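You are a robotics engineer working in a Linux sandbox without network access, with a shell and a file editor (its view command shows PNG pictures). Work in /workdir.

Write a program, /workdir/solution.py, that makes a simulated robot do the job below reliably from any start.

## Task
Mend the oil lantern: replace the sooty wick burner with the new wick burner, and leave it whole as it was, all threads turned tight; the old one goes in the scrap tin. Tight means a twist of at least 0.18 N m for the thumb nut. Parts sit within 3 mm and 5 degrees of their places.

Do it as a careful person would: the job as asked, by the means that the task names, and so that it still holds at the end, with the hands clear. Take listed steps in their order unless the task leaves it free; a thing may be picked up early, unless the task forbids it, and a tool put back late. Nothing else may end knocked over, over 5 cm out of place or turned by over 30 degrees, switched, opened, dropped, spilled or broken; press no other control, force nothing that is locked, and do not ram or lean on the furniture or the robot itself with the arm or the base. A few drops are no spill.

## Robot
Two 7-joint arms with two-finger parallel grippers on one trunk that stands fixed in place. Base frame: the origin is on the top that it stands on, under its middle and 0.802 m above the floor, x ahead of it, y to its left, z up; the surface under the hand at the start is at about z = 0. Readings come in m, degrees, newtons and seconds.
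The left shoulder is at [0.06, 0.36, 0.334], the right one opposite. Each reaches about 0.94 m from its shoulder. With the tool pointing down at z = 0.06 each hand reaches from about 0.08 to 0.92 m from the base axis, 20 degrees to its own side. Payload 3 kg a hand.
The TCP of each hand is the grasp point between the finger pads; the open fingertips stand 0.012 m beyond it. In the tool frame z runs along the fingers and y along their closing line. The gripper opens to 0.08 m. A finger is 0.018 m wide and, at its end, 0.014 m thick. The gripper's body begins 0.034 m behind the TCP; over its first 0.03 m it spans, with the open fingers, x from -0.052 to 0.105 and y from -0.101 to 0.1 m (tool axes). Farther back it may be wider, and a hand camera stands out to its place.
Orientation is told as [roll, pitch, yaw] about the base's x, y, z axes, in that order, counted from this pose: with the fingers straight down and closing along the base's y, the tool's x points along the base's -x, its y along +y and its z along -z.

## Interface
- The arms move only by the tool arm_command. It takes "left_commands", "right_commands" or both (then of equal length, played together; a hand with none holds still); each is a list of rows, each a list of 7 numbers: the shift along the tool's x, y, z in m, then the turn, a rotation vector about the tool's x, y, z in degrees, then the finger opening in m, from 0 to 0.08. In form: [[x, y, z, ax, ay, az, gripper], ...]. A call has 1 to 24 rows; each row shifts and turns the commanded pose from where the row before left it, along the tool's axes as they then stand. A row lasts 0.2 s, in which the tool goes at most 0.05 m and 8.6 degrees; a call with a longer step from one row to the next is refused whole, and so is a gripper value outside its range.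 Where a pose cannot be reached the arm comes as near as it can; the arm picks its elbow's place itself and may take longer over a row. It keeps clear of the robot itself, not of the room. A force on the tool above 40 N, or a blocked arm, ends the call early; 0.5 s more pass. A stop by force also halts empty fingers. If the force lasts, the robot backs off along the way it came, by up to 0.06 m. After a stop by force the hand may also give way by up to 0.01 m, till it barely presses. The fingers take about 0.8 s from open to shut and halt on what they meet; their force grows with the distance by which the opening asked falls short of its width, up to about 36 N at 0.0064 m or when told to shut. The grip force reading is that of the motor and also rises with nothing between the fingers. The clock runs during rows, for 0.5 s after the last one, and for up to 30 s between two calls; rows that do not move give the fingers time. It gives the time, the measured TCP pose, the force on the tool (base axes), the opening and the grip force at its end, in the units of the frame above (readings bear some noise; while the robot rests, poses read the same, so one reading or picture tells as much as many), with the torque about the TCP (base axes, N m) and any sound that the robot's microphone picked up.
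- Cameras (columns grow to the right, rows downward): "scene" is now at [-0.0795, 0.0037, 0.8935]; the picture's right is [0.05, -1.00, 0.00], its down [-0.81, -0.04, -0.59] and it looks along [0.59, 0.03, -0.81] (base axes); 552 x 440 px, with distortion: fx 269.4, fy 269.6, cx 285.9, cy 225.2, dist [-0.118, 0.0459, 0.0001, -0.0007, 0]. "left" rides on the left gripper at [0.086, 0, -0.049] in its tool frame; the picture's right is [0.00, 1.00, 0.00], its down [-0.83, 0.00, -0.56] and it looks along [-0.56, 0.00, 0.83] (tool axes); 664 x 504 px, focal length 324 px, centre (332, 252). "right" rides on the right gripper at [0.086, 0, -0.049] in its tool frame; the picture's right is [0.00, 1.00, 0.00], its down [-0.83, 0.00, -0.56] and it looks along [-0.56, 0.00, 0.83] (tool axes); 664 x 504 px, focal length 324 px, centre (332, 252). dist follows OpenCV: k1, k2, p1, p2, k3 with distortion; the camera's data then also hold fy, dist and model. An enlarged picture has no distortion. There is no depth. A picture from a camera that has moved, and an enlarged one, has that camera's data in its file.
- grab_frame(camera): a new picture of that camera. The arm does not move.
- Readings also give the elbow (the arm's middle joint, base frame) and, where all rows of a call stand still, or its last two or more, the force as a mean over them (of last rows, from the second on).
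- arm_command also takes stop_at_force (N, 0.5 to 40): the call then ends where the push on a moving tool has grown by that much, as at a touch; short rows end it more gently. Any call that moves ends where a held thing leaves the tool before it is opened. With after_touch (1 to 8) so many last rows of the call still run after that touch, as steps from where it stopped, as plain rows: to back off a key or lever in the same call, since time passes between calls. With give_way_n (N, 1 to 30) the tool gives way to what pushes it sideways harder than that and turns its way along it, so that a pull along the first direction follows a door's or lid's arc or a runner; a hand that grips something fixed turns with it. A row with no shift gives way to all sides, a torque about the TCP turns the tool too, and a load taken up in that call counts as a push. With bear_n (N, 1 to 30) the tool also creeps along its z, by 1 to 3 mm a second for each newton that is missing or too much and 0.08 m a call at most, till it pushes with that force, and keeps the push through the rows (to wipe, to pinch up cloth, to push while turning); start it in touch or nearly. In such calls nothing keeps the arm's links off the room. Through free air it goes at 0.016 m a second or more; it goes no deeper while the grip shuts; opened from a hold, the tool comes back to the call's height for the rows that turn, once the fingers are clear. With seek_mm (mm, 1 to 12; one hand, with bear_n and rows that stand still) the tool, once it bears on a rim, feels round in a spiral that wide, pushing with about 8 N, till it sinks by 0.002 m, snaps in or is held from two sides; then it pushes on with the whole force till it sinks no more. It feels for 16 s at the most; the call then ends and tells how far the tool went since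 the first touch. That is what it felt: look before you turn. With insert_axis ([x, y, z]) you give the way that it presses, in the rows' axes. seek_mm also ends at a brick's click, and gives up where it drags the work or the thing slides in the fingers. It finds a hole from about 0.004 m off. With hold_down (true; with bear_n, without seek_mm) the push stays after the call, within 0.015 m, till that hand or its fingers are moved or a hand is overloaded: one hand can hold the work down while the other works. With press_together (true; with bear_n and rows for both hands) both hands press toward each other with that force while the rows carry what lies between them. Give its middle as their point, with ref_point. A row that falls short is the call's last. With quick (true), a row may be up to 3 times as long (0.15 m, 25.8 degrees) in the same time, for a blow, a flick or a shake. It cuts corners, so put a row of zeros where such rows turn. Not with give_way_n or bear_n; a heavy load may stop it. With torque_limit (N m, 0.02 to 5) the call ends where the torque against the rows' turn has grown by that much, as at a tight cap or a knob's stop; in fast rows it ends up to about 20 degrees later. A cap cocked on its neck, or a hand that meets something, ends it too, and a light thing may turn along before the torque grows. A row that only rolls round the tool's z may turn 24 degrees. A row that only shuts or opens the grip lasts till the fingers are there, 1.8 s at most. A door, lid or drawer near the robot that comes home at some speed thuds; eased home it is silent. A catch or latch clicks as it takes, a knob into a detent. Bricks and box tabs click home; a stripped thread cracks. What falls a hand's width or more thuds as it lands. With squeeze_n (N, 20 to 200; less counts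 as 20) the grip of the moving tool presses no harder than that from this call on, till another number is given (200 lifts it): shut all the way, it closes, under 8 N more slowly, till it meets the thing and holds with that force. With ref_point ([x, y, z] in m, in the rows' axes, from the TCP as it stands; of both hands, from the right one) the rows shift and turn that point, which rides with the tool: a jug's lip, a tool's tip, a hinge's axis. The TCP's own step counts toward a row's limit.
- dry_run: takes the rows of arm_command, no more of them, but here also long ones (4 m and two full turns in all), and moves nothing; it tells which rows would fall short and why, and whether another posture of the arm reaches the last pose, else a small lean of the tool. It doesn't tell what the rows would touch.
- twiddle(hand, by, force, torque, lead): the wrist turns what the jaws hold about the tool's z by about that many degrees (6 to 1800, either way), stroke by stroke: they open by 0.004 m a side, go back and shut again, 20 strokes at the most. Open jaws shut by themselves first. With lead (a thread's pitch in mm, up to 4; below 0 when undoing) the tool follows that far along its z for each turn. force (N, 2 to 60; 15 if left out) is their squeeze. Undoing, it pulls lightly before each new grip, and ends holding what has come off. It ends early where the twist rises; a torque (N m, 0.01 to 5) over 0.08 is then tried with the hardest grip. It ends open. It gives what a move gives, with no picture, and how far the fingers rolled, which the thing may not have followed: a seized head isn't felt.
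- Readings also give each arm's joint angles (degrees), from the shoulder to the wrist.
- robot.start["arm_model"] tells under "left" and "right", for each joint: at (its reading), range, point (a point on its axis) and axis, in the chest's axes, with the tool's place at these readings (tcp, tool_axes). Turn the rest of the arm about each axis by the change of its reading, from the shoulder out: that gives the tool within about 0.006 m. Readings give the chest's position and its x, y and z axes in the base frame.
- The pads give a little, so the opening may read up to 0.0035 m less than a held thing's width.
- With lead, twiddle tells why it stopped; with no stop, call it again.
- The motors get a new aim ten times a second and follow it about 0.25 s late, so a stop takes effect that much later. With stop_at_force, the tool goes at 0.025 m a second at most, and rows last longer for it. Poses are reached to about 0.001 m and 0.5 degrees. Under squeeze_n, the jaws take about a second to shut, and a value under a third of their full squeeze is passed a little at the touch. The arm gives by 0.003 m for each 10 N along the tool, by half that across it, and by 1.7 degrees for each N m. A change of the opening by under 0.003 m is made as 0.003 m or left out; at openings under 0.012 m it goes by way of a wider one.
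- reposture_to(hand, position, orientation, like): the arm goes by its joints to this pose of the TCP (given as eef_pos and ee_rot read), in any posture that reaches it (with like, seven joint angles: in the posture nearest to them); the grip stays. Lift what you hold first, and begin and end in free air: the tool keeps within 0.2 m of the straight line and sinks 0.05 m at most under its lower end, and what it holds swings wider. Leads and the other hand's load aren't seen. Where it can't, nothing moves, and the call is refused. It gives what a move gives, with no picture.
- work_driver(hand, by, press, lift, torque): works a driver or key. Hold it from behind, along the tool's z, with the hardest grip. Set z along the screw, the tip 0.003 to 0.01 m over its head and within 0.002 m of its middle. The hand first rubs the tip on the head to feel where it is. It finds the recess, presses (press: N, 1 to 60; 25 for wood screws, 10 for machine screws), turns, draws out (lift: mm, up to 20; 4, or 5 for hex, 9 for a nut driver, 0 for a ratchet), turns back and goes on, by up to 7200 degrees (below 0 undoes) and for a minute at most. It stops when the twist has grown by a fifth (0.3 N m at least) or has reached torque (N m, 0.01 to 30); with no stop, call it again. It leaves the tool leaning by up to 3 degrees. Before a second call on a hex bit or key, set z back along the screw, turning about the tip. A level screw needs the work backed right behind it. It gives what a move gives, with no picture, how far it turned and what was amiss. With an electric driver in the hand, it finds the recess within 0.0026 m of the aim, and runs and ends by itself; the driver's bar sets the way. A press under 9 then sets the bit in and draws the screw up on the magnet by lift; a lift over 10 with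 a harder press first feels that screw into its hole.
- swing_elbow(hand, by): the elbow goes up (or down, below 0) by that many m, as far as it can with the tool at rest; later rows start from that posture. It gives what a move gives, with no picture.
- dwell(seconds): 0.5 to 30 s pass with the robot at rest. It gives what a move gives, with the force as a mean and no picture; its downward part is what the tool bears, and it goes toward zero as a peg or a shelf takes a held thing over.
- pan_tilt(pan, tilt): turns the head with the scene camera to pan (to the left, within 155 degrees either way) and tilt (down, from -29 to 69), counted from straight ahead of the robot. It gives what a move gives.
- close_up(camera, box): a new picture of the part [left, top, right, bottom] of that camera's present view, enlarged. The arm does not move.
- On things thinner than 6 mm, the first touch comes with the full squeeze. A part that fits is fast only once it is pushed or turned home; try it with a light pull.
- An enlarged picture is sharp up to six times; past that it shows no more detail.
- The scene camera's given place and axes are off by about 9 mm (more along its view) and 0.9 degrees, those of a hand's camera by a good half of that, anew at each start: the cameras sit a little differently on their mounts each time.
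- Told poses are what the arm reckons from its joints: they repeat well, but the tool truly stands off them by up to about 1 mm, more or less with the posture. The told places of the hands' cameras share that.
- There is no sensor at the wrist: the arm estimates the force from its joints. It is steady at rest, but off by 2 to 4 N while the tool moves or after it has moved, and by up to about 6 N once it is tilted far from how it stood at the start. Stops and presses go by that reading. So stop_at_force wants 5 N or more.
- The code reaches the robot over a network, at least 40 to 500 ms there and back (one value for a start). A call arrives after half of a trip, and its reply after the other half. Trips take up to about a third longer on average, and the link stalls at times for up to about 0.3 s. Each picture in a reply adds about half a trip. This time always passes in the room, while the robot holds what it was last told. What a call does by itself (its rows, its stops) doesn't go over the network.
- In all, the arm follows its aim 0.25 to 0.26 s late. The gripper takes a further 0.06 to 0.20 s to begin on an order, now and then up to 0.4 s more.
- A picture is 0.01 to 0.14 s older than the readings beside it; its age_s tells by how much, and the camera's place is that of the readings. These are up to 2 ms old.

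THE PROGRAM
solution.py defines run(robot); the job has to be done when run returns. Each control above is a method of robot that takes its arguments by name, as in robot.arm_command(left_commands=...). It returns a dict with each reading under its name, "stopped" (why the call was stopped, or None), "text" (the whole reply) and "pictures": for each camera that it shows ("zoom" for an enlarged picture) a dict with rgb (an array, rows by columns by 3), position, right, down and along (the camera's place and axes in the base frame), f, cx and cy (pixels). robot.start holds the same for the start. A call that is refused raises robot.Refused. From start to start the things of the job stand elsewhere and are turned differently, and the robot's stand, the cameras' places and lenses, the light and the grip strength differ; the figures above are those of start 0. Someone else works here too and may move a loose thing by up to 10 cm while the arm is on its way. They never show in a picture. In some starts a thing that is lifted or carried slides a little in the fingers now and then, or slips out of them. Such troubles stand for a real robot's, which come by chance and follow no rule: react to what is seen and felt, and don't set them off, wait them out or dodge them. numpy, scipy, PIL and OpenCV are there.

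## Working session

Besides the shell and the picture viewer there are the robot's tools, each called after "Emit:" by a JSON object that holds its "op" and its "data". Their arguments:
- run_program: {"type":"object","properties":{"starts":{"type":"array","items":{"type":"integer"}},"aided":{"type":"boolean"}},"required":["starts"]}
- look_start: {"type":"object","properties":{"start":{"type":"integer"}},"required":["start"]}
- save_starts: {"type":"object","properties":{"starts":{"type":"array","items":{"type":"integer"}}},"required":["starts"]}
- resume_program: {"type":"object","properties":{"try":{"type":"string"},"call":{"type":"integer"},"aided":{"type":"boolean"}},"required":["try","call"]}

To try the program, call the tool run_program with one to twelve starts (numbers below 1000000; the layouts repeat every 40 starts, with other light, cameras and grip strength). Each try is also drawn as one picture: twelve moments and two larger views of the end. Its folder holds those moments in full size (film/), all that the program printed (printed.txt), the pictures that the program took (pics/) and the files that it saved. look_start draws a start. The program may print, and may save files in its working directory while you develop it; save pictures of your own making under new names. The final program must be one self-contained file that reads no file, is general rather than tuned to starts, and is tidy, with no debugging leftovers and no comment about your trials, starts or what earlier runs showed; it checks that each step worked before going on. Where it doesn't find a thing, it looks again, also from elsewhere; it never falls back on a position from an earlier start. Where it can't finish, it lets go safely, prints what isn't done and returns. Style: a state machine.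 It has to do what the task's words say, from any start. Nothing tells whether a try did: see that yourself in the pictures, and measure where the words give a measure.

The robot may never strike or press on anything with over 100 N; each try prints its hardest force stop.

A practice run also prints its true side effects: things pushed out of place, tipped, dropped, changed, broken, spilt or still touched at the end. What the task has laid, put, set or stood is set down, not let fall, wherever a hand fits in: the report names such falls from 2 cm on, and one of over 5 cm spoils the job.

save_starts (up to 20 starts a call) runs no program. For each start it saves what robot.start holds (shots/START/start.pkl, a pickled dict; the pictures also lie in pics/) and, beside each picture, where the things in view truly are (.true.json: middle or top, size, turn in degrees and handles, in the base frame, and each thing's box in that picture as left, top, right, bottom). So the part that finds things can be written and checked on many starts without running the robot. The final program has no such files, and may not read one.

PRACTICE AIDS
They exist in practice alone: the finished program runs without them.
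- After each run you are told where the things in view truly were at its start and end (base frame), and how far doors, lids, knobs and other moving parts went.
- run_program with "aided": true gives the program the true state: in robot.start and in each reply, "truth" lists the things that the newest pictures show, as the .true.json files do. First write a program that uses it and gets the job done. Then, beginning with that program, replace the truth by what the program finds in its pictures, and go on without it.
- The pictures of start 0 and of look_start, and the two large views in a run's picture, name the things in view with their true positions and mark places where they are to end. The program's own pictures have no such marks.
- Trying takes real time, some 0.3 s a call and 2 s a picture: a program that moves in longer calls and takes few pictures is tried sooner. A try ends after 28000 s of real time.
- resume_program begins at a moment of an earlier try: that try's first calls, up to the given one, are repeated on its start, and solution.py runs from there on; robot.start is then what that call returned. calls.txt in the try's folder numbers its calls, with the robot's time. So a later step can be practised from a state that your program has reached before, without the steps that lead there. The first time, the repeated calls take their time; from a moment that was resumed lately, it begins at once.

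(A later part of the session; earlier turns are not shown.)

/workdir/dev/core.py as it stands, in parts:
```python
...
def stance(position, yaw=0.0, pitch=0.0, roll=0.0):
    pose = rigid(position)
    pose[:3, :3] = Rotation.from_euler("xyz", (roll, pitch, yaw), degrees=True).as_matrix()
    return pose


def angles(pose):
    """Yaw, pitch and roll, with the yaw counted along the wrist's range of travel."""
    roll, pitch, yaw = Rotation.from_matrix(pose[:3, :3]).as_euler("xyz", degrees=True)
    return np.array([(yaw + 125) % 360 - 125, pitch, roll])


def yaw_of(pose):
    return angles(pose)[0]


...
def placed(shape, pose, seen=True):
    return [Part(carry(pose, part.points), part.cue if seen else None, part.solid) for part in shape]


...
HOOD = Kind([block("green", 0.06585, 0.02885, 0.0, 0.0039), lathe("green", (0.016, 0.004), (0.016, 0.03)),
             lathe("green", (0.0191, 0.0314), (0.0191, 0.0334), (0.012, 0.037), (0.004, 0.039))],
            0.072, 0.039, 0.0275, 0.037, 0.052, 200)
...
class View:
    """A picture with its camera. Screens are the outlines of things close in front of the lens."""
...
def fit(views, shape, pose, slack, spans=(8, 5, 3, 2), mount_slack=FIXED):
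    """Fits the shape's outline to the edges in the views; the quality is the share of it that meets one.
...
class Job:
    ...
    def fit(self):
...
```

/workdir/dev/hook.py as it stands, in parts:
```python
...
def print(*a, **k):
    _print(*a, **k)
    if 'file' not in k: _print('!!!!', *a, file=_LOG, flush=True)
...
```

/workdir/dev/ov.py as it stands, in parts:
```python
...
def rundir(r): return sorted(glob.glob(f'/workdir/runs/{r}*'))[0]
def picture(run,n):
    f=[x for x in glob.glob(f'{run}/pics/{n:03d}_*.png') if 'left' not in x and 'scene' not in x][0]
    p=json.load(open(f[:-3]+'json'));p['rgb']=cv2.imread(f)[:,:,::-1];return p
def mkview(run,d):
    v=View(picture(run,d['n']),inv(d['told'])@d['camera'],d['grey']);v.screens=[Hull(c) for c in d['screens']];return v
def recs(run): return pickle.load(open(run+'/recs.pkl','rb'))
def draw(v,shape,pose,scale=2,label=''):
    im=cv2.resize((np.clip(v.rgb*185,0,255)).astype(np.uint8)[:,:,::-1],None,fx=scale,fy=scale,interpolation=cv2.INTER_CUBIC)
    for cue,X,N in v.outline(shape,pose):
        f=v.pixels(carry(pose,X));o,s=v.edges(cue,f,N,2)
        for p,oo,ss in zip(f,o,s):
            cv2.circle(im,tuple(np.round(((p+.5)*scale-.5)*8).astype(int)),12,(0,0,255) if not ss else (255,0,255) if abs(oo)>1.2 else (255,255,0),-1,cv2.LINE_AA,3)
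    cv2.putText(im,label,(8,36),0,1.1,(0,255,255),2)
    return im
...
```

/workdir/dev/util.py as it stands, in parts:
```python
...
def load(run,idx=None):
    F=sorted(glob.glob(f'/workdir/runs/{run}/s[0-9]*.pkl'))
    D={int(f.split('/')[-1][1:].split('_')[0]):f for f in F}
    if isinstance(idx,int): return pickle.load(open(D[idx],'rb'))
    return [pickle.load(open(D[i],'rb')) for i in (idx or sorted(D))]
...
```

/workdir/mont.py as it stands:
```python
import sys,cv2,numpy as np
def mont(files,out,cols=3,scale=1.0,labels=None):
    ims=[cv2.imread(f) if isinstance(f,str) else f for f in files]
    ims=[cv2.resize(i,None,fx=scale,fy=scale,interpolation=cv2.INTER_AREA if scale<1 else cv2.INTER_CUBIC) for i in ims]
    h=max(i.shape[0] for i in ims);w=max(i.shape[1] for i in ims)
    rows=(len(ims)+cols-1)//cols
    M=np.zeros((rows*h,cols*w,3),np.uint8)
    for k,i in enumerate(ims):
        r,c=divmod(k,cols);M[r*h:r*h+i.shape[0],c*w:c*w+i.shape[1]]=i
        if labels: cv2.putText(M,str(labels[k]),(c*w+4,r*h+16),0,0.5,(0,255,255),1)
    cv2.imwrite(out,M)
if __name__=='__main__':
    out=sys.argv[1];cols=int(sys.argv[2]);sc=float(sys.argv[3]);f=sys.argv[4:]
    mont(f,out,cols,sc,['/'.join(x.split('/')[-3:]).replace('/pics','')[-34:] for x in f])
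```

```bash
cd /workdir/runs/021_start1; grep -n "^==" log.txt | head -50; cut -c1-200 log.txt | sed -n 255,330p | sed 's/new(713,-441,10 y78) //; s/ tin(.*//'
```

```text
1:== SURVEY first thumb nut t=0 call 0
13:== CALIBRATE first thumb nut t=12 call 9
31:== TAKE_STOCK first thumb nut t=40 call 23
36:== NEXT_TASK first thumb nut t=40 call 23
37:== UNSCREW first thumb nut t=40 call 23
254:== PARK first thumb nut t=233 call 184
264:== NEXT_TASK second thumb nut t=249 call 191
265:== UNSCREW second thumb nut t=249 call 191
517:== PARK second thumb nut t=456 call 359
527:== NEXT_TASK hood t=474 call 366
528:== TAKE_OFF hood t=474 call 366
539:== PARK hood t=491 call 375
549:== NEXT_TASK chimney t=507 call 382
550:== TAKE_OFF chimney t=507 call 382
560:== PARK chimney t=526 call 390
567:== NEXT_TASK chimney t=534 call 394
568:== PARK chimney t=534 call 394
575:== NEXT_TASK chimney t=541 call 398
576:== PARK chimney t=541 call 398
587:== NEXT_TASK sooty burner t=557 call 406
588:== TAKE_OFF sooty burner t=557 call 406
599:== SCRAP sooty burner t=581 call 415
613:== NEXT_TASK new burner t=603 call 425
614:== PICK_UP new burner t=603 call 425
629:== FIT new burner t=628 call 437
645:== NEXT_TASK chimney t=649 call 446
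646:== PICK_UP chimney t=649 call 446
663:== NEXT_TASK chimney t=665 call 458
664:== PICK_UP chimney t=665 call 458
679:== NEXT_TASK chimney t=680 call 468
680:== PICK_UP chimney t=680 call 468
695:== NEXT_TASK chimney t=695 call 478
696:== PICK_UP chimney t=695 call 478
711:== NEXT_TASK chimney t=710 call 488
712:== PICK_UP chimney t=710 call 488
723:== NEXT_TASK chimney t=719 call 495
724:== PICK_UP chimney t=719 call 495
740:== NEXT_TASK chimney t=732 call 506
741:== PICK_UP chimney t=732 call 506
756:== GIVE_UP chimney t=747 call 516
#185 238s r 20r (632.5,-437.1,229.5) y-7.7 p0.0 r0.0 e[ 0.  -0.4 -0.4] [ 0.2 -0.1  0. ] F[-0.1  0.6  0.9] Tz-0.04 w23.9/0  
#186 241s r 13r (632.5,-436.8,55.0) y-7.7 p0.1 r0.0 e[ 0.1 -0.2  0.1] [ 0.2 -0.2  0. ] F[ 1.8 -0.7  1.4] Tz-0.07 w23.9/0  
#187 T L(689,-181,10 y62) ch(689,-181,50 y61) hd(689,-181,151 y62) n(632,-437,41 y137 t1) n(714,-136,155 y62) old(689,-181,50 y62)
    [62] see_held.locate [187] (632.6,-435.9,39.8) y-7.4 p-0.8 r-0.0 q0.44 0.1s
      grasp (0.1,0.9,-15.5) y0.0 p-0.7 r-0.0
#188 244s r 9r (632.5,-438.0,33.5) y-7.7 p0.7 r0.0 e[ 0.1  0.1 -0.1] [ 0.2  0.2 -0. ] F[ 0.5 -0.7  1.4] Tz0.02 w23.9/0 {'stop_at_force': 8} 
#189 246s r 12r (632.5,-438.0,22.5) y-7.7 p0.7 r0.0 e[0.2 0.2 1.2] [ 0.2  0.1 -0. ] F[-1.  -1.7  4.2] Tz-0.06 w23.9/0 {'stop_at_force': 5} 
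#190 247s r 2r (632.5,-438.0,22.5) y-7.7 p0.7 r0.0 e[0.2 0.2 0.2] [ 0.3  0.1 -0. ] F[ 0.9 -1.3  3. ] Tz0.16 w35.7/36  stops so far: 1, the hardest at 40 N | stopped in row 2 (right hand): the force on
#191 249s r 7r (632.7,-437.8,52.7) y-7.4 p0.8 r0.0 e[-0.3  0.3  0.1] [-0.1  0.   0. ] F[-0.4  0.9 -0.5] Tz-0.09 w35.9/36  stops so far: 1, the hardest at 40 N
== NEXT_TASK second thumb nut t=249 call 191
== UNSCREW second thumb nut t=249 call 191
#192 250s r 2r (632.7,-437.8,52.7) y-7.4 p0.8 r0.0 e[-0.3  0.3 -0. ] [-0.1  0.   0. ] F[-0.5  0.9 -0.2] Tz-0.09 w35.9/36  stops so far: 1, the hardest at 40 N
#193 253s r 9r (632.7,-437.8,226.5) y-7.4 p0.8 r0.0 e[-0.4  0.5 -0.1] [-0.1  0.   0. ] F[-0.6  0.5  0.1] Tz-0.18 w35.9/36  stops so far: 1, the hardest at 40 N
#194 256s r 12r (713.7,-134.5,226.5) y16.9 p0.0 r-0.0 e[-0.2 -0.2  0.2] [-0.3  0.3 -0.1] F[-1.3 -0.4  0.7] Tz-0.1 w35.9/36  stops so far: 1, the hardest at 40 N
#195 T L(689,-181,10 y62) ch(689,-181,50 y61) hd(689,-181,151 y62) n(632,-438,10 y137) n(714,-136,155 y62) old(689,-181,50 y62)
    [63] see_lantern.fit [195] (689.3,-180.5,10.0) y61.5 p0.0 r0.0 q0.80 0.1s
#196 T L(689,-181,10 y62) ch(689,-181,50 y61) hd(689,-181,151 y62) n(632,-438,10 y137) n(714,-136,155 y62) old(689,-181,50 y62)
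    [64] see_lantern.fit [196] (689.3,-180.5,10.0) y61.5 p0.0 r0.0 q0.77 0.1s
    [65] centre_on.fit [196] (714.5,-134.6,153.9) y61.5 p0.0 r0.0 q0.77 0.0s
#197 260s r 16r (714.5,-134.6,168.9) y16.5 p0.0 r-0.0 e[-0.   0.1  0.2] [ 0.1  0.3 -0.1] F[ 0.8 -0.7  1.4] Tz-0.13 w35.9/36 {'stop_at_force': 8} stops so far: 1, the hardest at 40 N
#198 T L(689,-181,10 y62) ch(689,-181,50 y61) hd(689,-181,151 y62) n(632,-438,10 y137) n(714,-136,155 y62) old(689,-181,50 y62)
    [66] see_lantern.fit [198] (689.5,-180.3,10.0) y61.4 p0.0 r0.0 q0.50 0.1s
    [67] see_lantern.locate [198] (689.7,-180.1,10.0) y61.3 p0.0 r0.0 q0.58 0.3s
    [68] centre_on.fit [198] (714.2,-134.6,154.5) y61.3 p0.0 r0.0 q0.67 0.0s
#199 261s r 2r (714.2,-134.6,169.5) y16.3 p0.0 r-0.0 e[ 0.4  0.2 -0.3] [-0.2  0.3 -0.1] F[ 0.7 -0.4  1.7] Tz-0.1 w35.9/36  stops so far: 1, the hardest at 40 N
#200 263s r 2r (714.2,-134.6,169.5) y16.3 p0.0 r-0.0 e[ 0.6 -0.2 -0.3] [-0.2  0.2 -0.1] F[ 2.  -1.8  1.8] Tz-0.09 w24.5/0 {'squeeze_n': 200} stops so far: 1, the hardest at 40 N
#201 264s r 5r (714.2,-134.6,169.5) y106.3 p0.0 r0.0 e[-0.6  0.5  0.1] [ 0.3 -0.   0.1] F[-4.3 -1.4  0.6] Tz-0.02 w24.5/0  stops so far: 1, the hardest at 40 N
#202 266s r 2r (714.2,-134.6,169.5) y106.3 p0.0 r0.0 e[0.6 0.1 0.1] [-0.1 -0.   0.1] F[ 0.  -0.5  0.6] Tz0.04 w36.5/36  stops so far: 1, the hardest at 40 N
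#203 267s r 5r (714.2,-134.6,169.5) y16.3 p0.0 r-0.0 e[ 0.6 -0.3  0.1] [ 0.  -0.   0.2] F[ 0.  -1.2  0.6] Tz-0.18 w36.5/36  stops so far: 1, the hardest at 40 N
#204 T L(689,-181,10 y62) ch(690,-180,50 y62) hd(689,-181,152 y62) n(632,-438,10 y137) n(714,-135,156 y152) old(689,-180,50 y62)
    [69] see_lantern.fit [204] (689.5,-179.8,10.0) y61.7 p0.0 r0.0 q0.67 0.1s
    [70] centre_on.fit [204] (714.0,-134.1,154.5) y61.7 p0.0 r0.0 q0.68 0.0s
#205 268s r 2r (714.1,-134.1,169.6) y16.7 p0.0 r-0.0 e[ 0.7 -0.8 -0.1] [-0.2 -0.   0.2] F[ 0.2 -1.5  0.8] Tz-0.19 w36.5/36  stops so far: 1, the hardest at 40 N
#206 270s r 2r (714.1,-134.1,169.6) y16.7 p0.0 r-0.0 e[ 0.4 -0.1 -0.1] [-0.2 -0.   0.2] F[ 2.1 -0.2  0.3] Tz-0.08 w24.3/0 {'squeeze_n': 200} stops so far: 1, the hardest at 40 N
#207 271s r 5r (714.1,-134.1,169.6) y106.7 p0.0 r0.0 e[-1.   0.5  0. ] [ 0.4 -0.2  0.2] F[-3.  -0.8  2.1] Tz-0.13 w24.3/0  stops so far: 1, the hardest at 40 N
#208 273s r 2r (714.1,-134.1,169.6) y106.7 p0.0 r0.0 e[ 0.1 -0.   0.4] [-0.1 -0.2  0.2] F[-0.3 -1.7  1.9] Tz-0.19 w36.5/36  stops so far: 1, the hardest at 40 N
#209 274s r 5r (714.1,-134.1,169.6) y16.7 p0.0 r-0.0 e[ 0.1 -0.   0.2] [-0.   0.3  0.1] F[ 0.3 -0.6  1.5] Tz-0.06 w36.5/36  stops so far: 1, the hardest at 40 N
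#210 T L(689,-181,10 y62) ch(690,-180,50 y62) hd(689,-180,152 y62) n(632,-438,10 y137) n(713,-134,156 y-117) old(689,-180,50 y63)
    [71] see_lantern.fit [210] (689.7,-179.1,10.0) y62.3 p0.0 r0.0 q0.57 0.1s
    [72] see_lantern.locate [210] (689.7,-179.1,10.0) y62.3 p0.0 r0.0 q0.57 0.3s
    [73] centre_on.fit [210] (713.5,-133.2,154.9) y62.3 p0.0 r0.0 q0.69 0.0s
#211 276s r 2r (713.5,-133.2,169.9) y17.3 p0.0 r-0.0 e[ 0.7 -1.  -0.2] [-0.4  0.3  0.1] F[ 0.2 -0.5  1.4] Tz-0.06 w36.5/36  stops so far: 1, the hardest at 40 N
#212 277s r 2r (713.5,-133.2,169.9) y17.3 p0.0 r-0.0 e[ 0.3 -0.5  0.4] [0.1 0.3 0. ] F[ 1.7 -0.9  1.4] Tz-0.09 w24.5/0 {'squeeze_n': 200} stops so far: 1, the hardest at 40 N
#213 279s r 5r (713.5,-133.2,169.9) y107.3 p0.0 r0.0 e[-0.5 -0.   0.3] [ 0.2 -0.   0.1] F[-3.6 -1.6  0.7] Tz-0.16 w24.3/0  stops so far: 1, the hardest at 40 N
#214 280s r 2r (713.5,-133.2,169.9) y107.3 p0.0 r0.0 e[ 0.6 -0.   0.2] [-0.2 -0.   0.1] F[-0.2 -0.8  0.4] Tz-0.17 w36.5/36  stops so far: 1, the hardest at 40 N
#215 281s r 5r (713.5,-133.2,169.9) y17.3 p0.0 r-0.0 e[ 0.4  0.2 -0.1] [-0.2  0.1  0.1] F[-0.4 -0.6  0.7] Tz-0.17 w36.5/36  stops so far: 1, the hardest at 40 N
#216 T L(690,-180,10 y63) ch(690,-179,50 y63) hd(689,-179,152 y63) n(632,-438,10 y137) n(713,-134,156 y-28) old(690,-179,50 y63)
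    [74] see_lantern.fit [216] (690.4,-178.6,10.0) y62.8 p0.0 r0.0 q0.55 0.1s
    [75] see_lantern.locate [216] (690.4,-178.6,10.0) y62.8 p0.0 r0.0 q0.54 0.3s
    [76] centre_on.fit [216] (713.9,-132.4,155.0) y62.8 p0.0 r0.0 q0.67 0.0s
#217 283s r 2r (713.9,-132.3,170.0) y17.8 p0.0 r-0.0 e[ 0.2  0.  -0.2] [0.  0.1 0.1] F[0.6 0.1 1.3] Tz-0.11 w36.5/36  stops so far: 1, the hardest at 40 N
#218 284s r 2r (713.9,-132.3,170.0) y17.8 p0.0 r-0.0 e[ 0.4 -0.5 -0.2] [0.  0.1 0. ] F[ 1.7 -2.1  1.8] Tz-0.13 w24.5/0 {'squeeze_n': 200} stops so far: 1, the hardest at 40 N
#219 286s r 5r (713.9,-132.3,170.0) y107.8 p0.0 r0.0 e[-0.8  0.4 -0.1] [0.3 0.1 0.1] F[-3.8 -0.8  0.8] Tz-0.23 w24.3/0  stops so far: 1, the hardest at 40 N
#220 287s r 2r (713.9,-132.3,170.0) y107.8 p0.0 r0.0 e[0.3 0.3 0.1] [-0.2  0.1  0.1] F[-1.7  1.1 -0.1] Tz-0.26 w36.5/36  stops so far: 1, the hardest at 40 N
#221 289s r 5r (713.9,-132.3,170.0) y17.8 p0.0 r-0.0 e[ 0.8 -0.5  0.6] [-0.2  0.1  0.2] F[0.1 0.3 0.5] Tz-0.2 w36.5/36  stops so far: 1, the hardest at 40 N
#222 T L(690,-179,10 y63) ch(690,-178,50 y63) hd(690,-178,152 y63) n(632,-438,10 y137) n(714,-133,156 y63) old(690,-179,50 y63)
    [77] see_lantern.fit [222] (690.5,-178.0,10.0) y62.7 p0.0 r0.0 q0.57 0.1s
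    [78] see_lantern.locate [222] (690.5,-177.9,10.0) y62.6 p0.0 r0.0 q0.58 0.3s
    [79] centre_on.fit [222] (713.8,-131.9,155.5) y62.6 p0.0 r0.0 q0.67 0.0s
#223 290s r 2r (713.8,-131.9,170.5) y17.6 p0.0 r-0.0 e[ 0.4 -0.4  0. ] [ 0.2 -0.   0.2] F[ 0.7 -0.6  0.4] Tz-0.17 w36.5/36  stops so far: 1, the hardest at 40 N
#224 292s r 2r (713.8,-131.9,170.5) y17.6 p0.0 r-0.0 e[ 0.6 -0.9 -0.2] [0.2 0.1 0.2] F[ 1.2 -1.4  0.2] Tz-0.13 w24.5/0 {'squeeze_n': 200} stops so far: 1, the hardest at 40 N
#225 293s r 5r (713.8,-131.9,170.5) y107.6 p0.0 r0.0 e[-0.3 -0.4  0.2] [0.3 0.1 0.2] F[-4.2 -1.7  2. ] Tz-0.06 w24.5/0  stops so far: 1, the hardest at 40 N
#226 294s r 2r (713.8,-131.9,170.5) y107.6 p0.0 r0.0 e[ 0.5 -0.4  0.1] [-0.2 -0.   0.2] F[-1.3 -0.2  0.7] Tz0.01 w36.5/36  stops so far: 1, the hardest at 40 N
#227 296s r 5r (713.8,-131.9,170.5) y17.6 p0.0 r-0.0 e[ 0.2  0.5 -0.1] [-0.2  0.3  0. ] F[-0.6 -0.8  0.6] Tz-0.17 w36.5/36  stops so far: 1, the hardest at 40 N
#228 T L(690,-179,10 y63) ch(690,-178,50 y63) hd(690,-178,152 y63) n(632,-438,10 y137) n(714,-133,157 y153) old(690,-179,50 y63)
    [80] see_lantern.fit [228] (690.7,-178.1,10.0) y63.1 p0.0 r0.0 q0.56 0.1s
    [81] see_lantern.locate [228] (690.7,-178.1,10.0) y63.1 p0.0 r0.0 q0.56 0.3s
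    [82] centre_on.fit [228] (713.8,-131.8,155.7) y63.1 p0.0 r0.0 q0.67 0.0s
#229 298s r 2r (713.8,-131.7,170.7) y18.1 p0.0 r-0.0 e[ 0.2  0.1 -0.3] [-0.   0.3  0. ] F[-1.2 -1.   0.8] Tz-0.22 w36.5/36  stops so far: 1, the hardest at 40 N
#230 299s r 2r (713.8,-131.7,170.7) y18.1 p0.0 r-0.0 e[ 0.5 -0.5 -0.4] [-0.   0.3  0. ] F[ 0.7 -2.6  1.6] Tz-0.18 w24.3/0 {'squeeze_n': 200} stops so far: 1, the hardest at 40 N
#231 300s r 5r (713.8,-131.7,170.7) y108.1 p0.0 r0.0 e[-0.3  0.3 -0.2] [ 0.2 -0.1  0.1] F[-3.2  0.1  1.7] Tz0.02 w24.3/0  stops so far: 1, the hardest at 40 N
#232 302s r 2r (713.8,-131.7,170.7) y108.1 p0.0 r0.0 e[ 0.8 -0.4  0.3] [-0.  -0.1 -0. ] F[1.7 0.6 1.1] Tz-0.09 w36.5/36  stops so far: 1, the hardest at 40 N
#233 303s r 5r (713.8,-131.7,170.7) y18.1 p0.0 r-0.0 e[ 0.7 -0.3 -0.1] [-0.3 -0.   0.1] F[-1.8  0.   0.5] Tz-0.04 w36.5/36  stops so far: 1, the hardest at 40 N
#234 T L(690,-179,10 y63) ch(691,-178,50 y64) hd(690,-178,152 y63) n(632,-438,10 y137) n(714,-132,157 y-116) old(691,-178,50 y64)
    [83] see_lantern.fit [234] (690.9,-177.6,10.0) y63.2 p0.0 r0.0 q0.57 0.0s
    [84] see_lantern.locate [234] (690.9,-177.6,10.0) y63.2 p0.0 r0.0 q0.57 0.2s
```

```bash
cd /workdir/dev; python3 - <<'E'
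import re
s=open('ov.py').read()
s=s.replace("""    f=[x for x in glob.glob(f'{run}/pics/{n:03d}_*.png') if 'left' not in x and 'scene' not in x][0]
""","""    ns=[int(l.split()[0]) for l in open(run+'/calls.txt') if 'grab_frame' in l or 'close_up' in l]
    F=[x for x in sorted(glob.glob(f'{run}/pics/*.png'),key=lambda x:int(x.split('/')[-1].split('_')[0])) if not x.split('/')[-1].startswith('000')]
    assert len(ns)==len(F),(len(ns),len(F))
    f=F[ns.index(n)]
""")
open('ov.py','w').write(s)
E
python3 ov.py 3 0.48 021/148,150,151,162,163,164; ls -la ../v/m1.png
```

```text
-rw-r--r-- 1 agent agent 2491275 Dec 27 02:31 ../v/m1.png
```

View /workdir/v/m1.png

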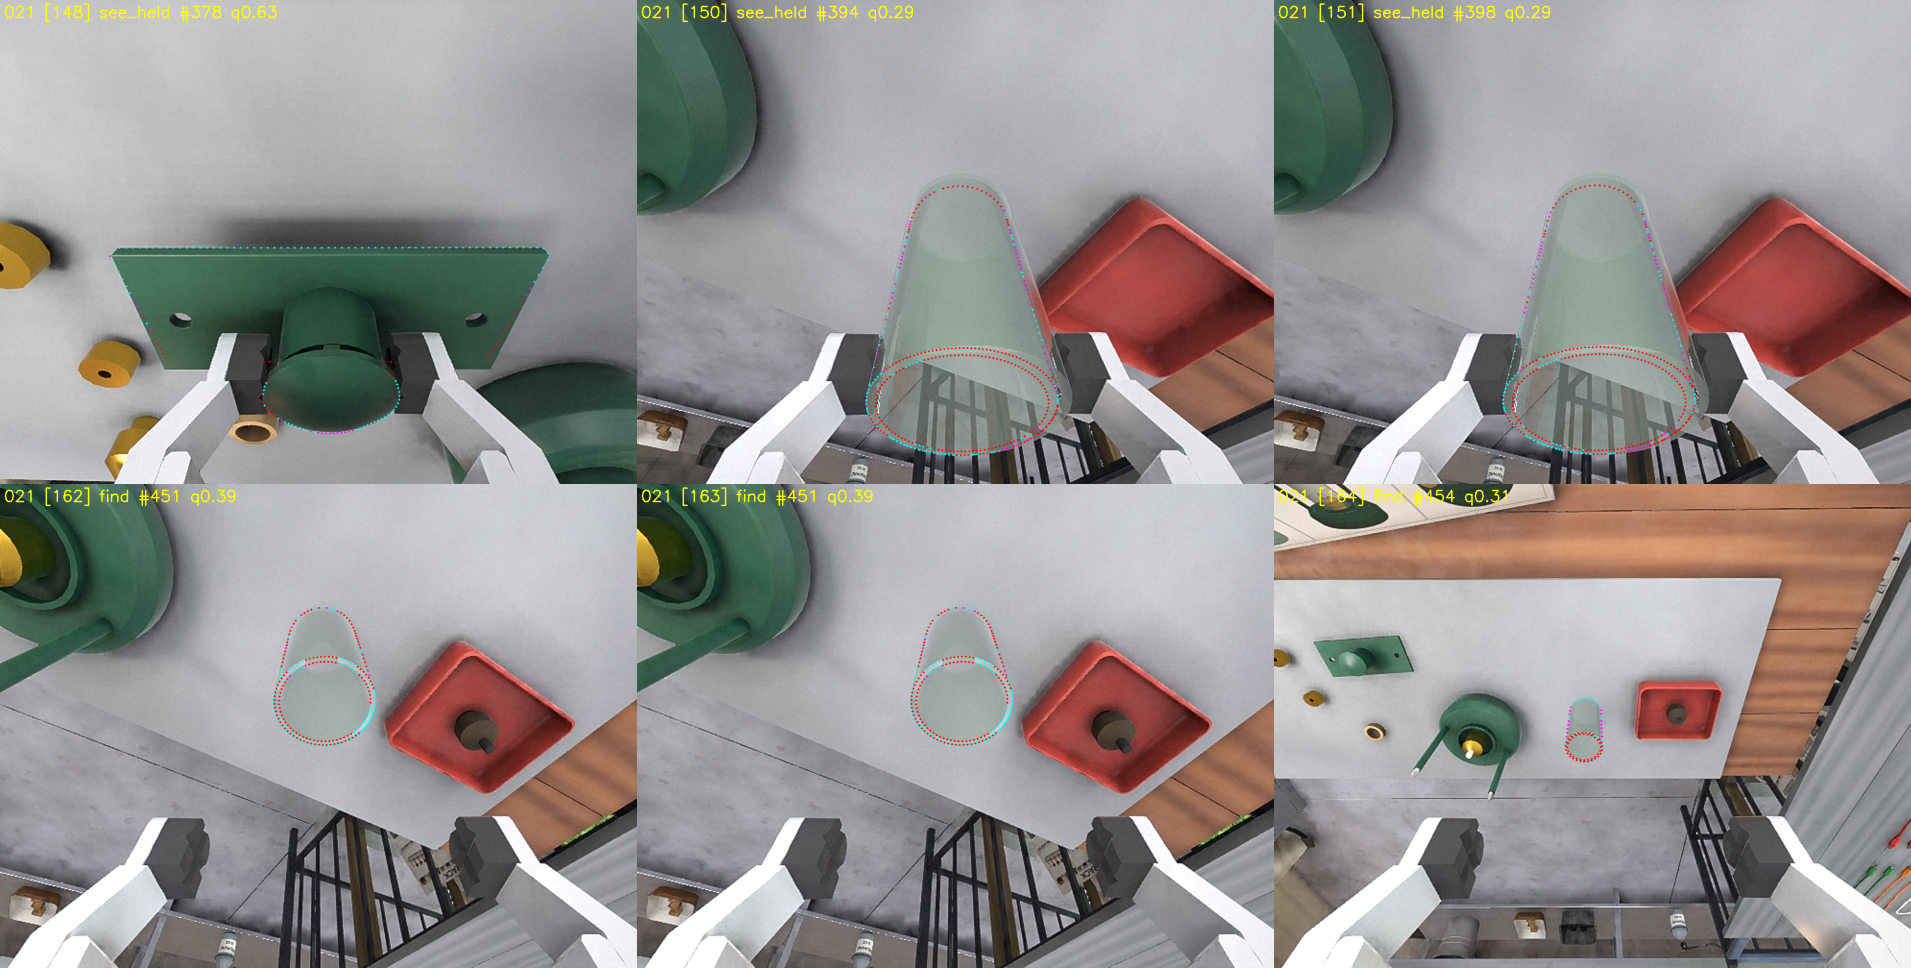

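```bash
cd /workdir/dev; cat > t1.py <<'E'
from ov import *
run=rundir('021');R=recs(run)
ims=[]
for i,box in ((150,(220,160,480,500)),(162,(250,110,430,290))):
    v=mkview(run,R[i]['views'][0]);x0,y0,x1,y1=box;s=900/(y1-y0)
    c=lambda a:cv2.resize(a[y0:y1,x0:x1],None,fx=s,fy=s,interpolation=cv2.INTER_CUBIC)
    ims.append(c(np.clip((v.rgb-0.55)*400,0,255).astype(np.uint8)[:,:,::-1]))
    r,g,b=cv2.split(cv2.GaussianBlur(v.rgb,(0,0),0.7));t=(2*g-r-b)/(g+0.08)
    ims.append(c(cv2.cvtColor(np.clip(t/0.2*200+40,0,255).astype(np.uint8),cv2.COLOR_GRAY2BGR)))
cv2.imwrite('../v/m1.png',cv2.resize(np.hstack(ims),None,fx=0.62,fy=0.62,interpolation=cv2.INTER_AREA))
E
python3 t1.py
```

```text
(no output)
```

View /workdir/v/m1.png

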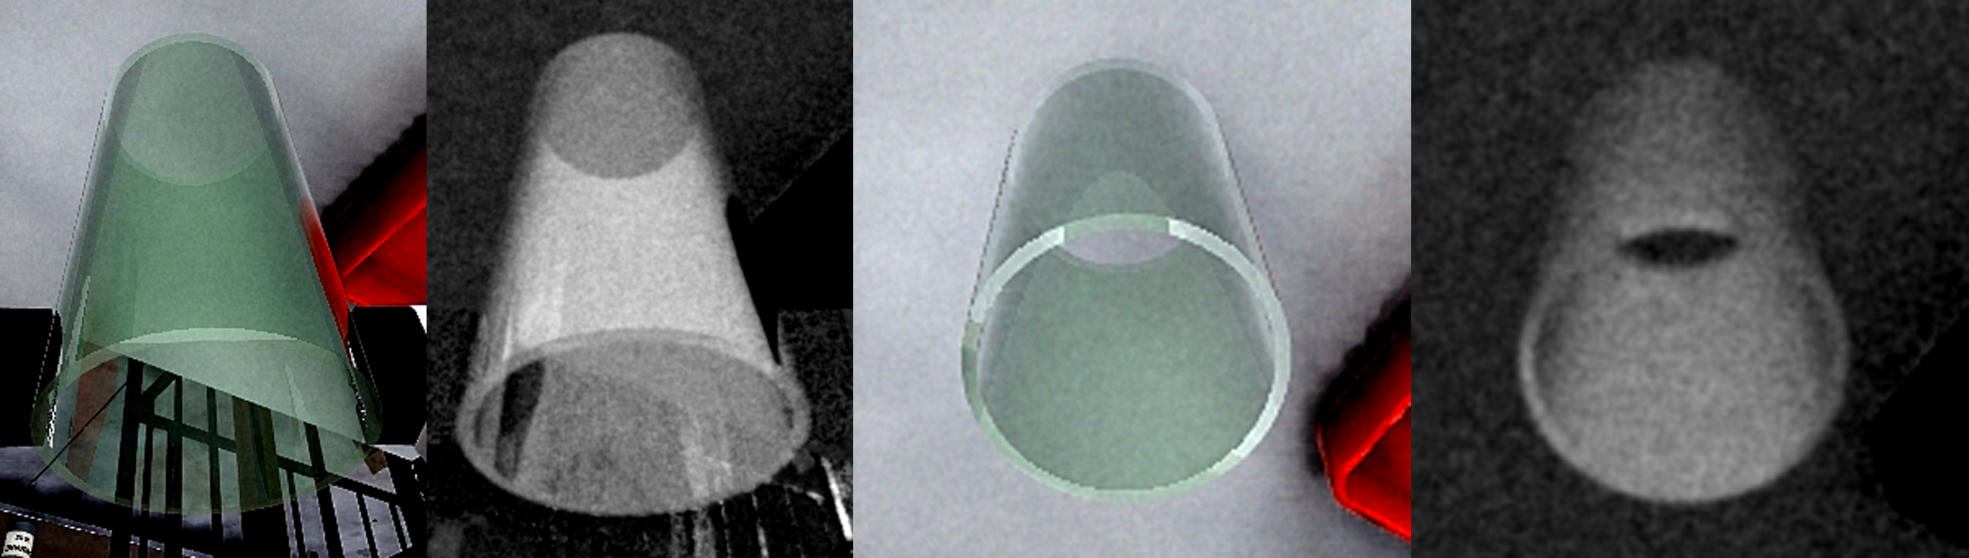

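```bash
cd /workdir/dev; cat > t2.py <<'E'
from ov import *
def F(p): return f"({p[0,3]*1000:.2f},{p[1,3]*1000:.2f},{p[2,3]*1000:.2f}) y{angles(p)[0]:.2f} p{angles(p)[1]:.2f} r{angles(p)[2]:.2f}"
run=rundir('021');R=recs(run)
lens=np.eye(4);lens[:3,3]=(-0.086,0,0.049)
import json
j=json.load(open('/workdir/start0/pics/000_left.json'));print({k:v for k,v in j.items()})
hand0=stance((0.6017,0.1444,0.4132))
lens=inv(hand0)@View(dict(j,rgb=np.zeros((4,4,3))),np.eye(4),np.ones(3)).told;print(lens)
r=R[148];v=mkview(run,r['views'][0]);v.screens=v.screens[:2];hand=v.told@inv(lens)
print(F(hand),F(inv(hand)@r['pose']),r['q'])
ims=[]
for shp,nm in ((HOOD.shape,'all'),([HOOD.shape[0]]+placed(HOOD.shape[1:],np.eye(4),False),'plate')):
  for sl in ((0.001, 0.005, 0.005, 3, 1, 3),(0.005, 0.005, 0.005, 3, 3, 3)):
    for y in (0,0.001):
        s=fit([v],shp,hand@stance((0,y,-0.0275),-90),sl,(8,5,3,2,2))
        print(nm,sl[0],y,F(inv(hand)@s.pose),round(s.quality,2))
  ims.append(draw(v,shp,s.pose))
mont(ims,'/workdir/v/m1.png',2,0.7)
E
python3 t2.py; grep -n -A22 "== TAKE_OFF hood" ../runs/021_start1/log.txt | cut -c1-170
```

```text
{'position': [0.5155, 0.1454, 0.4623], 'right': [0.0001, 1.0, -0.001], 'down': [0.8271, 0.0005, 0.562], 'along': [0.562, -0.0009, -0.8271], 'f': 323.6, 'cx': 332.0, 'cy': 252.0, 'age_s': 0.033}
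[[ 0.0001  0.8271  0.562  -0.0862]
 [ 1.      0.0005 -0.0009  0.001 ]
 [-0.001   0.562  -0.8271  0.0491]
 [ 0.      0.      0.      1.    ]]
(564.04,-327.56,67.98) y3.83 p0.15 r0.22 (-0.41,0.80,-29.63) y89.49 p0.12 r3.87 0.6306818181818182
all 0.001 0 (0.02,0.67,-28.11) y-90.30 p0.17 r0.21 0.64
all 0.001 0.001 (0.02,0.70,-28.11) y-90.31 p0.15 r0.22 0.64
all 0.005 0 (0.02,0.68,-28.11) y-90.30 p0.16 r0.21 0.64
all 0.005 0.001 (0.02,0.68,-28.11) y-90.30 p0.16 r0.22 0.64
plate 0.001 0 (0.02,0.70,-28.10) y-90.32 p0.14 r0.20 0.88
plate 0.001 0.001 (0.01,0.87,-28.09) y-90.43 p-0.04 r0.20 0.89
plate 0.005 0 (0.01,0.84,-28.10) y-90.41 p-0.00 r0.20 0.89
plate 0.005 0.001 (0.01,0.85,-28.10) y-90.42 p-0.01 r0.20 0.89
528:== TAKE_OFF hood t=474 call 366
529-#367 475s r 2r (561.8,-457.0,54.2) y-10.7 p-0.1 r0.2 e[ 0.6 -0.4  0.1] [0.  0.5 0. ] F[-0.3  1.  -0.6] Tz-0.17 w52.2/52  stops so far: 1, the hardest at 40 N
530-#368 477s r 9r (561.8,-457.0,226.5) y-10.7 p-0.1 r0.2 e[ 1.  -0.2 -0.4] [-0.4  0.2  0. ] F[ 0.3 -0.5 -0.6] Tz-0.16 w52.2/52  stops so far: 1, the hardest at 40 N
531-#369 480s r 12r (695.0,-168.5,226.5) y-27.3 p-0.0 r0.0 e[ 2.5 -0.7 -0.3] [-0.4  0.1 -0.1] F[-0.5 -1.4 -0.2] Tz-0.23 w52.2/52  stops so far: 1, the hardest at 40 N
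532-#370 481s r 2r (695.0,-168.6,226.5) y-27.3 p0.0 r0.0 e[-0.2 -0.5 -0.1] [ 0.1  0.1 -0. ] F[0.1 0.9 0.5] Tz-0.26 w52.2/52  stops so far: 1, the hardest at 40 N
533-#371 T L(695,-170,10 y63) new(713,-441,10 y78) ch(695,-169,50 y64) hd(695,-169,152 y63) n(632,-438,10 y137) n(561,-457,10 y-125) old(695,-169,50 y64) tin(657,164,10 y
534-    [147] see_lantern.fit [371] (694.9,-168.1,10.0) y63.4 p0.0 r0.0 q0.72 0.1s
535-#372 485s r 14r (694.9,-168.1,178.0) y-26.5 p0.0 r0.0 e[-0.5 -0.6  0.1] [ 0.3  0.1 -0.1] F[-0.6 -0.7  2.6] Tz-0.12 w52.2/52 {'stop_at_force': 8} stops so far: 1, the 
536-#373 486s r 2r (694.9,-168.1,178.0) y-26.5 p0.0 r0.0 e[-0.5 -0.7  0.2] [ 0.3  0.1 -0.1] F[-0.6 -1.2  2.5] Tz-0.13 w37.4/0 {'squeeze_n': 200} stops so far: 1, the hard
537-#374 489s r 14r (694.9,-168.1,198.0) y-26.5 p0.0 r0.0 e[-0.5 -0.6 -0.1] [ 0.3  0.1 -0.1] F[-1.1 -0.6 -1.3] Tz-0.25 w37.4/0 {'stop_at_force': 12} stops so far: 1, the 
538-#375 491s r 7r (694.9,-168.1,218.7) y-26.5 p0.0 r0.0 e[-0.3 -0.8  0.6] [ 0.3  0.1 -0.1] F[ 0.   0.3 -2.1] Tz-0.28 w37.4/0  stops so far: 1, the hardest at 40 N
539-== PARK hood t=491 call 375
540-#376 495s r 15r (563.5,-326.4,218.7) y3.8 p0.0 r0.0 e[ 0.4 -1.4 -0.4] [-0.1  0.2  0.1] F[ 0.6  1.  -1. ] Tz-0.19 w37.4/0  stops so far: 1, the hardest at 40 N
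541-#377 498s r 12r (563.4,-327.4,67.7) y3.8 p0.1 r-0.1 e[-0.1 -0.3 -0.2] [-0.1  0.1  0.2] F[ 0.8 -0.7  0.6] Tz-0.06 w37.4/0  stops so far: 1, the hardest at 40 N
542-#378 T L(695,-170,10 y63) new(713,-441,10 y78) ch(695,-169,50 y64) hd(563,-328,41 y93) n(632,-438,10 y137) n(561,-457,10 y-125) old(695,-169,50 y64)
543-    [148] see_held.locate [378] (563.5,-326.7,38.3) y93.3 p-0.1 r4.0 q0.63 0.1s
544-      grasp (-0.0,1.0,-29.3) y89.6 p0.0 r3.9
545-#379 501s r 9r (561.5,-327.6,47.2) y3.8 p-3.9 r-0.0 e[-0.  -0.3 -0.2] [-0.   0.2  0. ] F[-0.3 -0.2  0. ] Tz-0.14 w37.4/0 {'stop_at_force': 8} stops so far: 1, the har
546-#380 503s r 12r (561.6,-327.6,36.2) y3.8 p-3.9 r-0.0 e[ 0.  -1.1  2.2] [-0.   0.2 -0.1] F[-0.3 -0.4  1.4] Tz0.04 w37.4/0 {'stop_at_force': 5} stops so far: 1, the har
547-#381 504s r 2r (561.6,-328.7,38.4) y3.8 p-3.7 r-0.1 e[ 0.   0.  -0.1] [0. 0. 0.] F[-0.7 -0.6  1.7] Tz0.04 w52.4/52  stops so far: 1, the hardest at 40 N
548-#382 507s r 9r (561.6,-328.7,79.9) y3.8 p-3.7 r-0.1 e[-0.2  0.4 -0.1] [0. 0. 0.] F[-0.6 -0.2 -1.9] Tz-0.32 w52.4/52  stops so far: 1, the hardest at 40 N
549-== NEXT_TASK chimney t=507 call 382
550-== TAKE_OFF chimney t=507 call 382
```

View /workdir/v/m1.png

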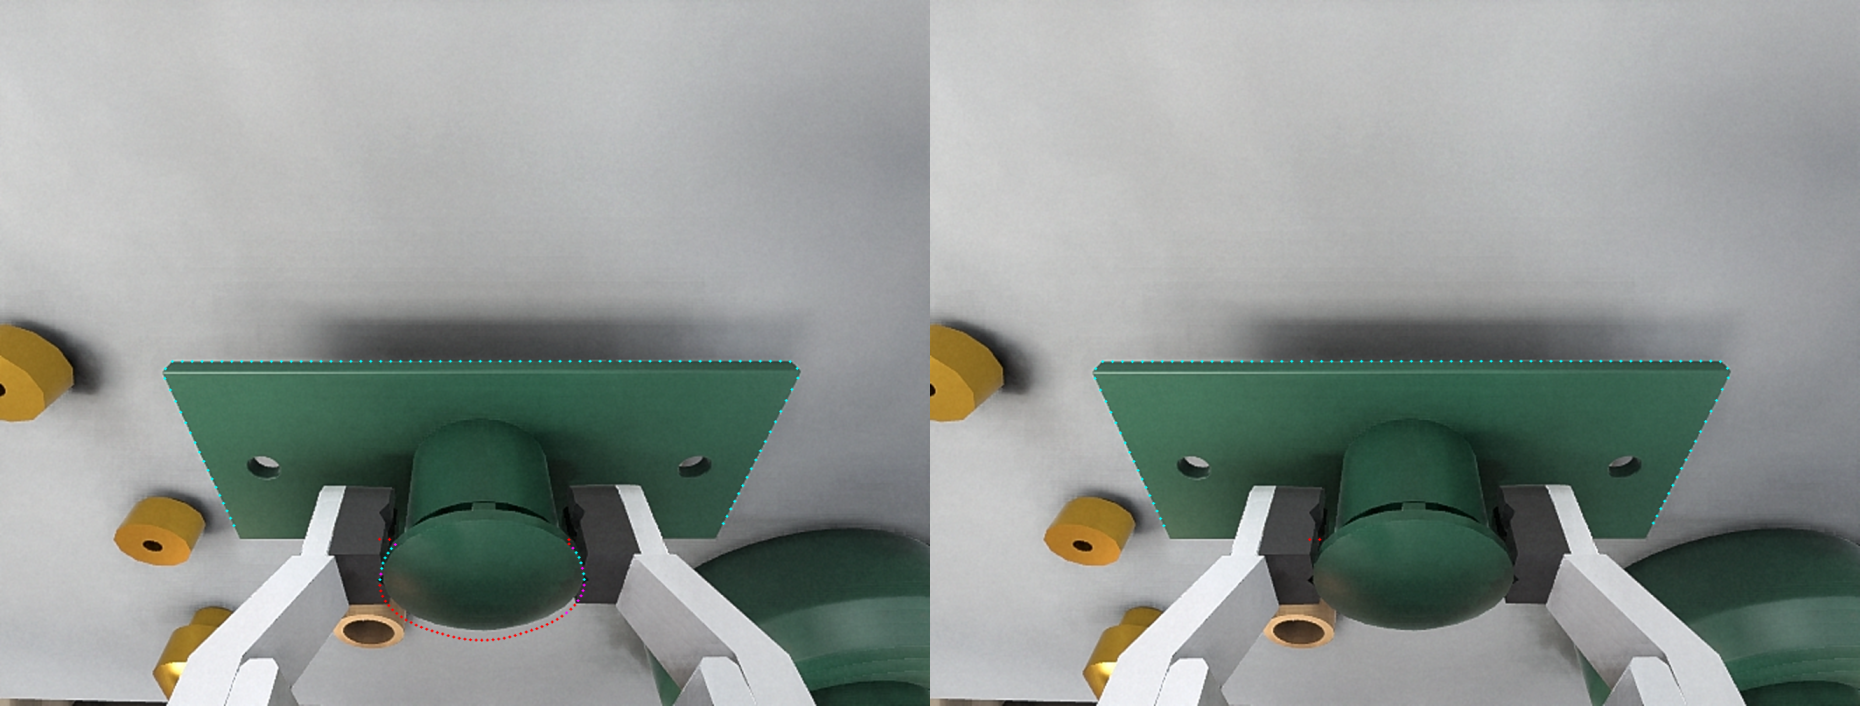

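```bash
cd /workdir/dev; cat > t3.py <<'E'
from ov import *
import re
def F(p): return f"({p[0,3]*1000:.2f},{p[1,3]*1000:.2f},{p[2,3]*1000:.2f}) y{angles(p)[0]:.2f} p{angles(p)[1]:.2f} r{angles(p)[2]:.2f}"
def told(p): return View(dict(p,rgb=np.zeros((4,4,3))),np.eye(4),np.ones(3)).told
for s in range(6):
    d=pickle.load(open(f'/workdir/shots/{s}/start.pkl','rb'))
    print(s,*[(inv(stance(d[h+'_eef_pos'],*d[h+'_ee_rot'][::-1]))@told(d['pictures'][h]))[:3,3]*1000 for h in ('left','right')])
run=rundir('021');last=None;k=0
for l in open(run+'/log.txt'):
    m=re.match(r'#(\d+) \d+s r \d+r \((.*?)\) y(\S+) p(\S+) r(\S+) e\[(.*?)\] \[(.*?)\]',l)
    if m:
        p=(np.array(eval(m[2]))+np.array(m[6].split(),float))/1000;a=np.array([m[3],m[4],m[5]],float)+np.array(m[7].split(),float);last=stance(p,*a)
    m=re.match(r'#(\d+) T',l)
    if m:
        k+=1
        if k<14 or k%9==0: print(m[1],round(yaw_of(last)),(inv(last)@told(picture(run,int(m[1]))))[:3,3]*1000)
E
python3 t3.py
```

```text
0 [-86.2   1.   49.1] [-86.8901  -0.8837  49.647 ]
1 [-85.1  -0.3  48.7] [-85.8   0.9  49.4]
2 [-85.1   0.6  48.8] [-86.8   0.5  49.6]
3 [-86.4   0.3  48.8] [-86.   -0.6  49.5]
4 [-85.7147   0.8     48.9497] [-87.    0.2  49.7]
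5 [-85.2857  -0.5856  49.0503] [-85.5   0.7  49.4]
3 0 [-85.6   1.   49.7]
5 0 [-85.7   1.   49.6]
7 0 [-85.9      0.7133  49.7013]
9 0 [-85.9      0.9136  49.5017]
11 -20 [-86.2815   1.0221  49.6495]
13 40 [-85.3077   0.8481  49.6   ]
15 110 [-85.2487  -0.7247  49.6027]
17 190 [-86.4824  -1.2002  49.6067]
19 160 [-85.8285  -0.9022  49.5488]
21 85 [-85.1791  -0.2902  49.8006]
23 10 [-85.5715   0.6543  49.4507]
26 17 [-85.5722   0.8249  49.7   ]
27 17 [-85.5722   0.8249  49.7   ]
53 17 [-85.3542   0.9152  49.5528]
107 17 [-85.6972   0.3239  49.6497]
161 17 [-85.6394   0.5153  49.6491]
210 17 [-85.4582   1.1121  49.3514]
264 19 [-85.4577   0.8519  49.4993]
318 18 [-85.5022   0.5036  49.3508]
378 4 [-85.5055   0.7946  49.5005]
439 29 [-85.5204   0.7532  49.5558]
468 0 [-85.6838   0.8988  49.4505]
492 32 [-85.1873   0.3115  49.7509]
516 0 [-85.7588   1.1492  49.5516]
```

```bash
cd /workdir; grep -h "centre_on.fit" runs/021_start1/log.txt | sed 's/.*,\([0-9.]*\)) y.*/\1/' | tr '\n' ' '; echo; grep -rhoE "stopped in row[^|]{0,600}" runs/01[0-4]*/printed.txt runs/01[0-4]*/log.txt 2>/dev/null | sed 's/[0-9.]\+/N/g' | sort | uniq -c | sort -rn | head -8 | cut -c1-700; python3 - <<'E'
import json
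t=json.load(open('/workdir/shots/1/pics/000_scene.true.json'))
for x in (t if isinstance(t,list) else t['things']): print({k:v for k,v in x.items() if k not in ('box',)})
E
```

```text
154.5 154.3 154.8 155.0 155.2 155.5 155.6 156.0 156.0 156.3 156.8 156.9 157.2 157.2 157.6 158.1 158.2 158.5 158.6 159.0 159.0 159.3 159.7 159.7 160.0 160.3 160.5 153.9 154.5 154.5 154.9 155.0 155.5 155.7 155.9 156.1 156.4 156.4 157.0 157.0 157.4 157.7 157.8 157.9 158.4 158.4 158.7 159.1 159.1 159.4 159.8 159.9 160.1 160.2 160.2 
     20 stopped in row N (right hand): the force on the tool changed by as much as was asked; the commanded pose now lies on the row's line, as far along as the tool got
      2 stopped in row N (right hand): the torque grew by the amount asked; the commanded pose is now the measured one
      2 stopped in row N (right hand): the held thing left the tool; the commanded pose is now the measured one
{'name': 'lantern base', 'centre': [0.691, -0.18, 0.088], 'size': [0.136, 0.136, 0.156], 'yaw': 62.0, 'tilt': 0, 'foot_top_z': [0.01, 0.166]}
{'name': 'new wick burner', 'centre': [0.713, -0.441, 0.033], 'size': [0.032, 0.032, 0.046], 'yaw': 78.0, 'tilt': 0, 'foot_top_z': [0.01, 0.056]}
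{'name': 'glass chimney', 'centre': [0.691, -0.18, 0.1], 'size': [0.056, 0.054, 0.1], 'yaw': 62.0, 'tilt': 0, 'foot_top_z': [0.05, 0.15]}
{'name': 'lantern hood', 'centre': [0.691, -0.18, 0.17], 'size': [0.132, 0.058, 0.038], 'yaw': 62.0, 'tilt': 0, 'foot_top_z': [0.151, 0.19]}
{'name': 'thumb nut', 'centre': [0.667, -0.226, 0.163], 'size': [0.026, 0.024, 0.015], 'yaw': 62.0, 'tilt': 0, 'foot_top_z': [0.155, 0.17]}
{'name': 'thumb nut', 'centre': [0.716, -0.134, 0.163], 'size': [0.026, 0.024, 0.015], 'yaw': 62.0, 'tilt': 0, 'foot_top_z': [0.155, 0.17]}
{'name': 'sooty wick burner', 'centre': [0.691, -0.18, 0.073], 'size': [0.032, 0.032, 0.046], 'yaw': 62.0, 'tilt': 0, 'foot_top_z': [0.05, 0.096]}
{'name': 'scrap tin', 'top': [0.657, 0.163, 0.014], 'size': [0.124, 0.094], 'yaw': 89.0}
{'name': 'scrap tin', 'centre': [0.657, 0.163, 0.025], 'size': [0.13, 0.1, 0.03], 'yaw': 89.0, 'tilt': 0, 'foot_top_z': [0.01, 0.04]}
{'name': 'lantern leaflet', 'centre': [0.301, -0.24, 0.133], 'size': [0.42, 0.193, 0.265], 'yaw': 98.0, 'tilt': 0, 'foot_top_z': [0.0, 0.265]}
{'name': 'grey work board', 'centre': [0.639, -0.166, 0.01], 'size': [0.9, 0.37, 0.02], 'yaw': 89.0, 'tilt': 0, 'foot_top_z': [0.0, 0.02]}
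```

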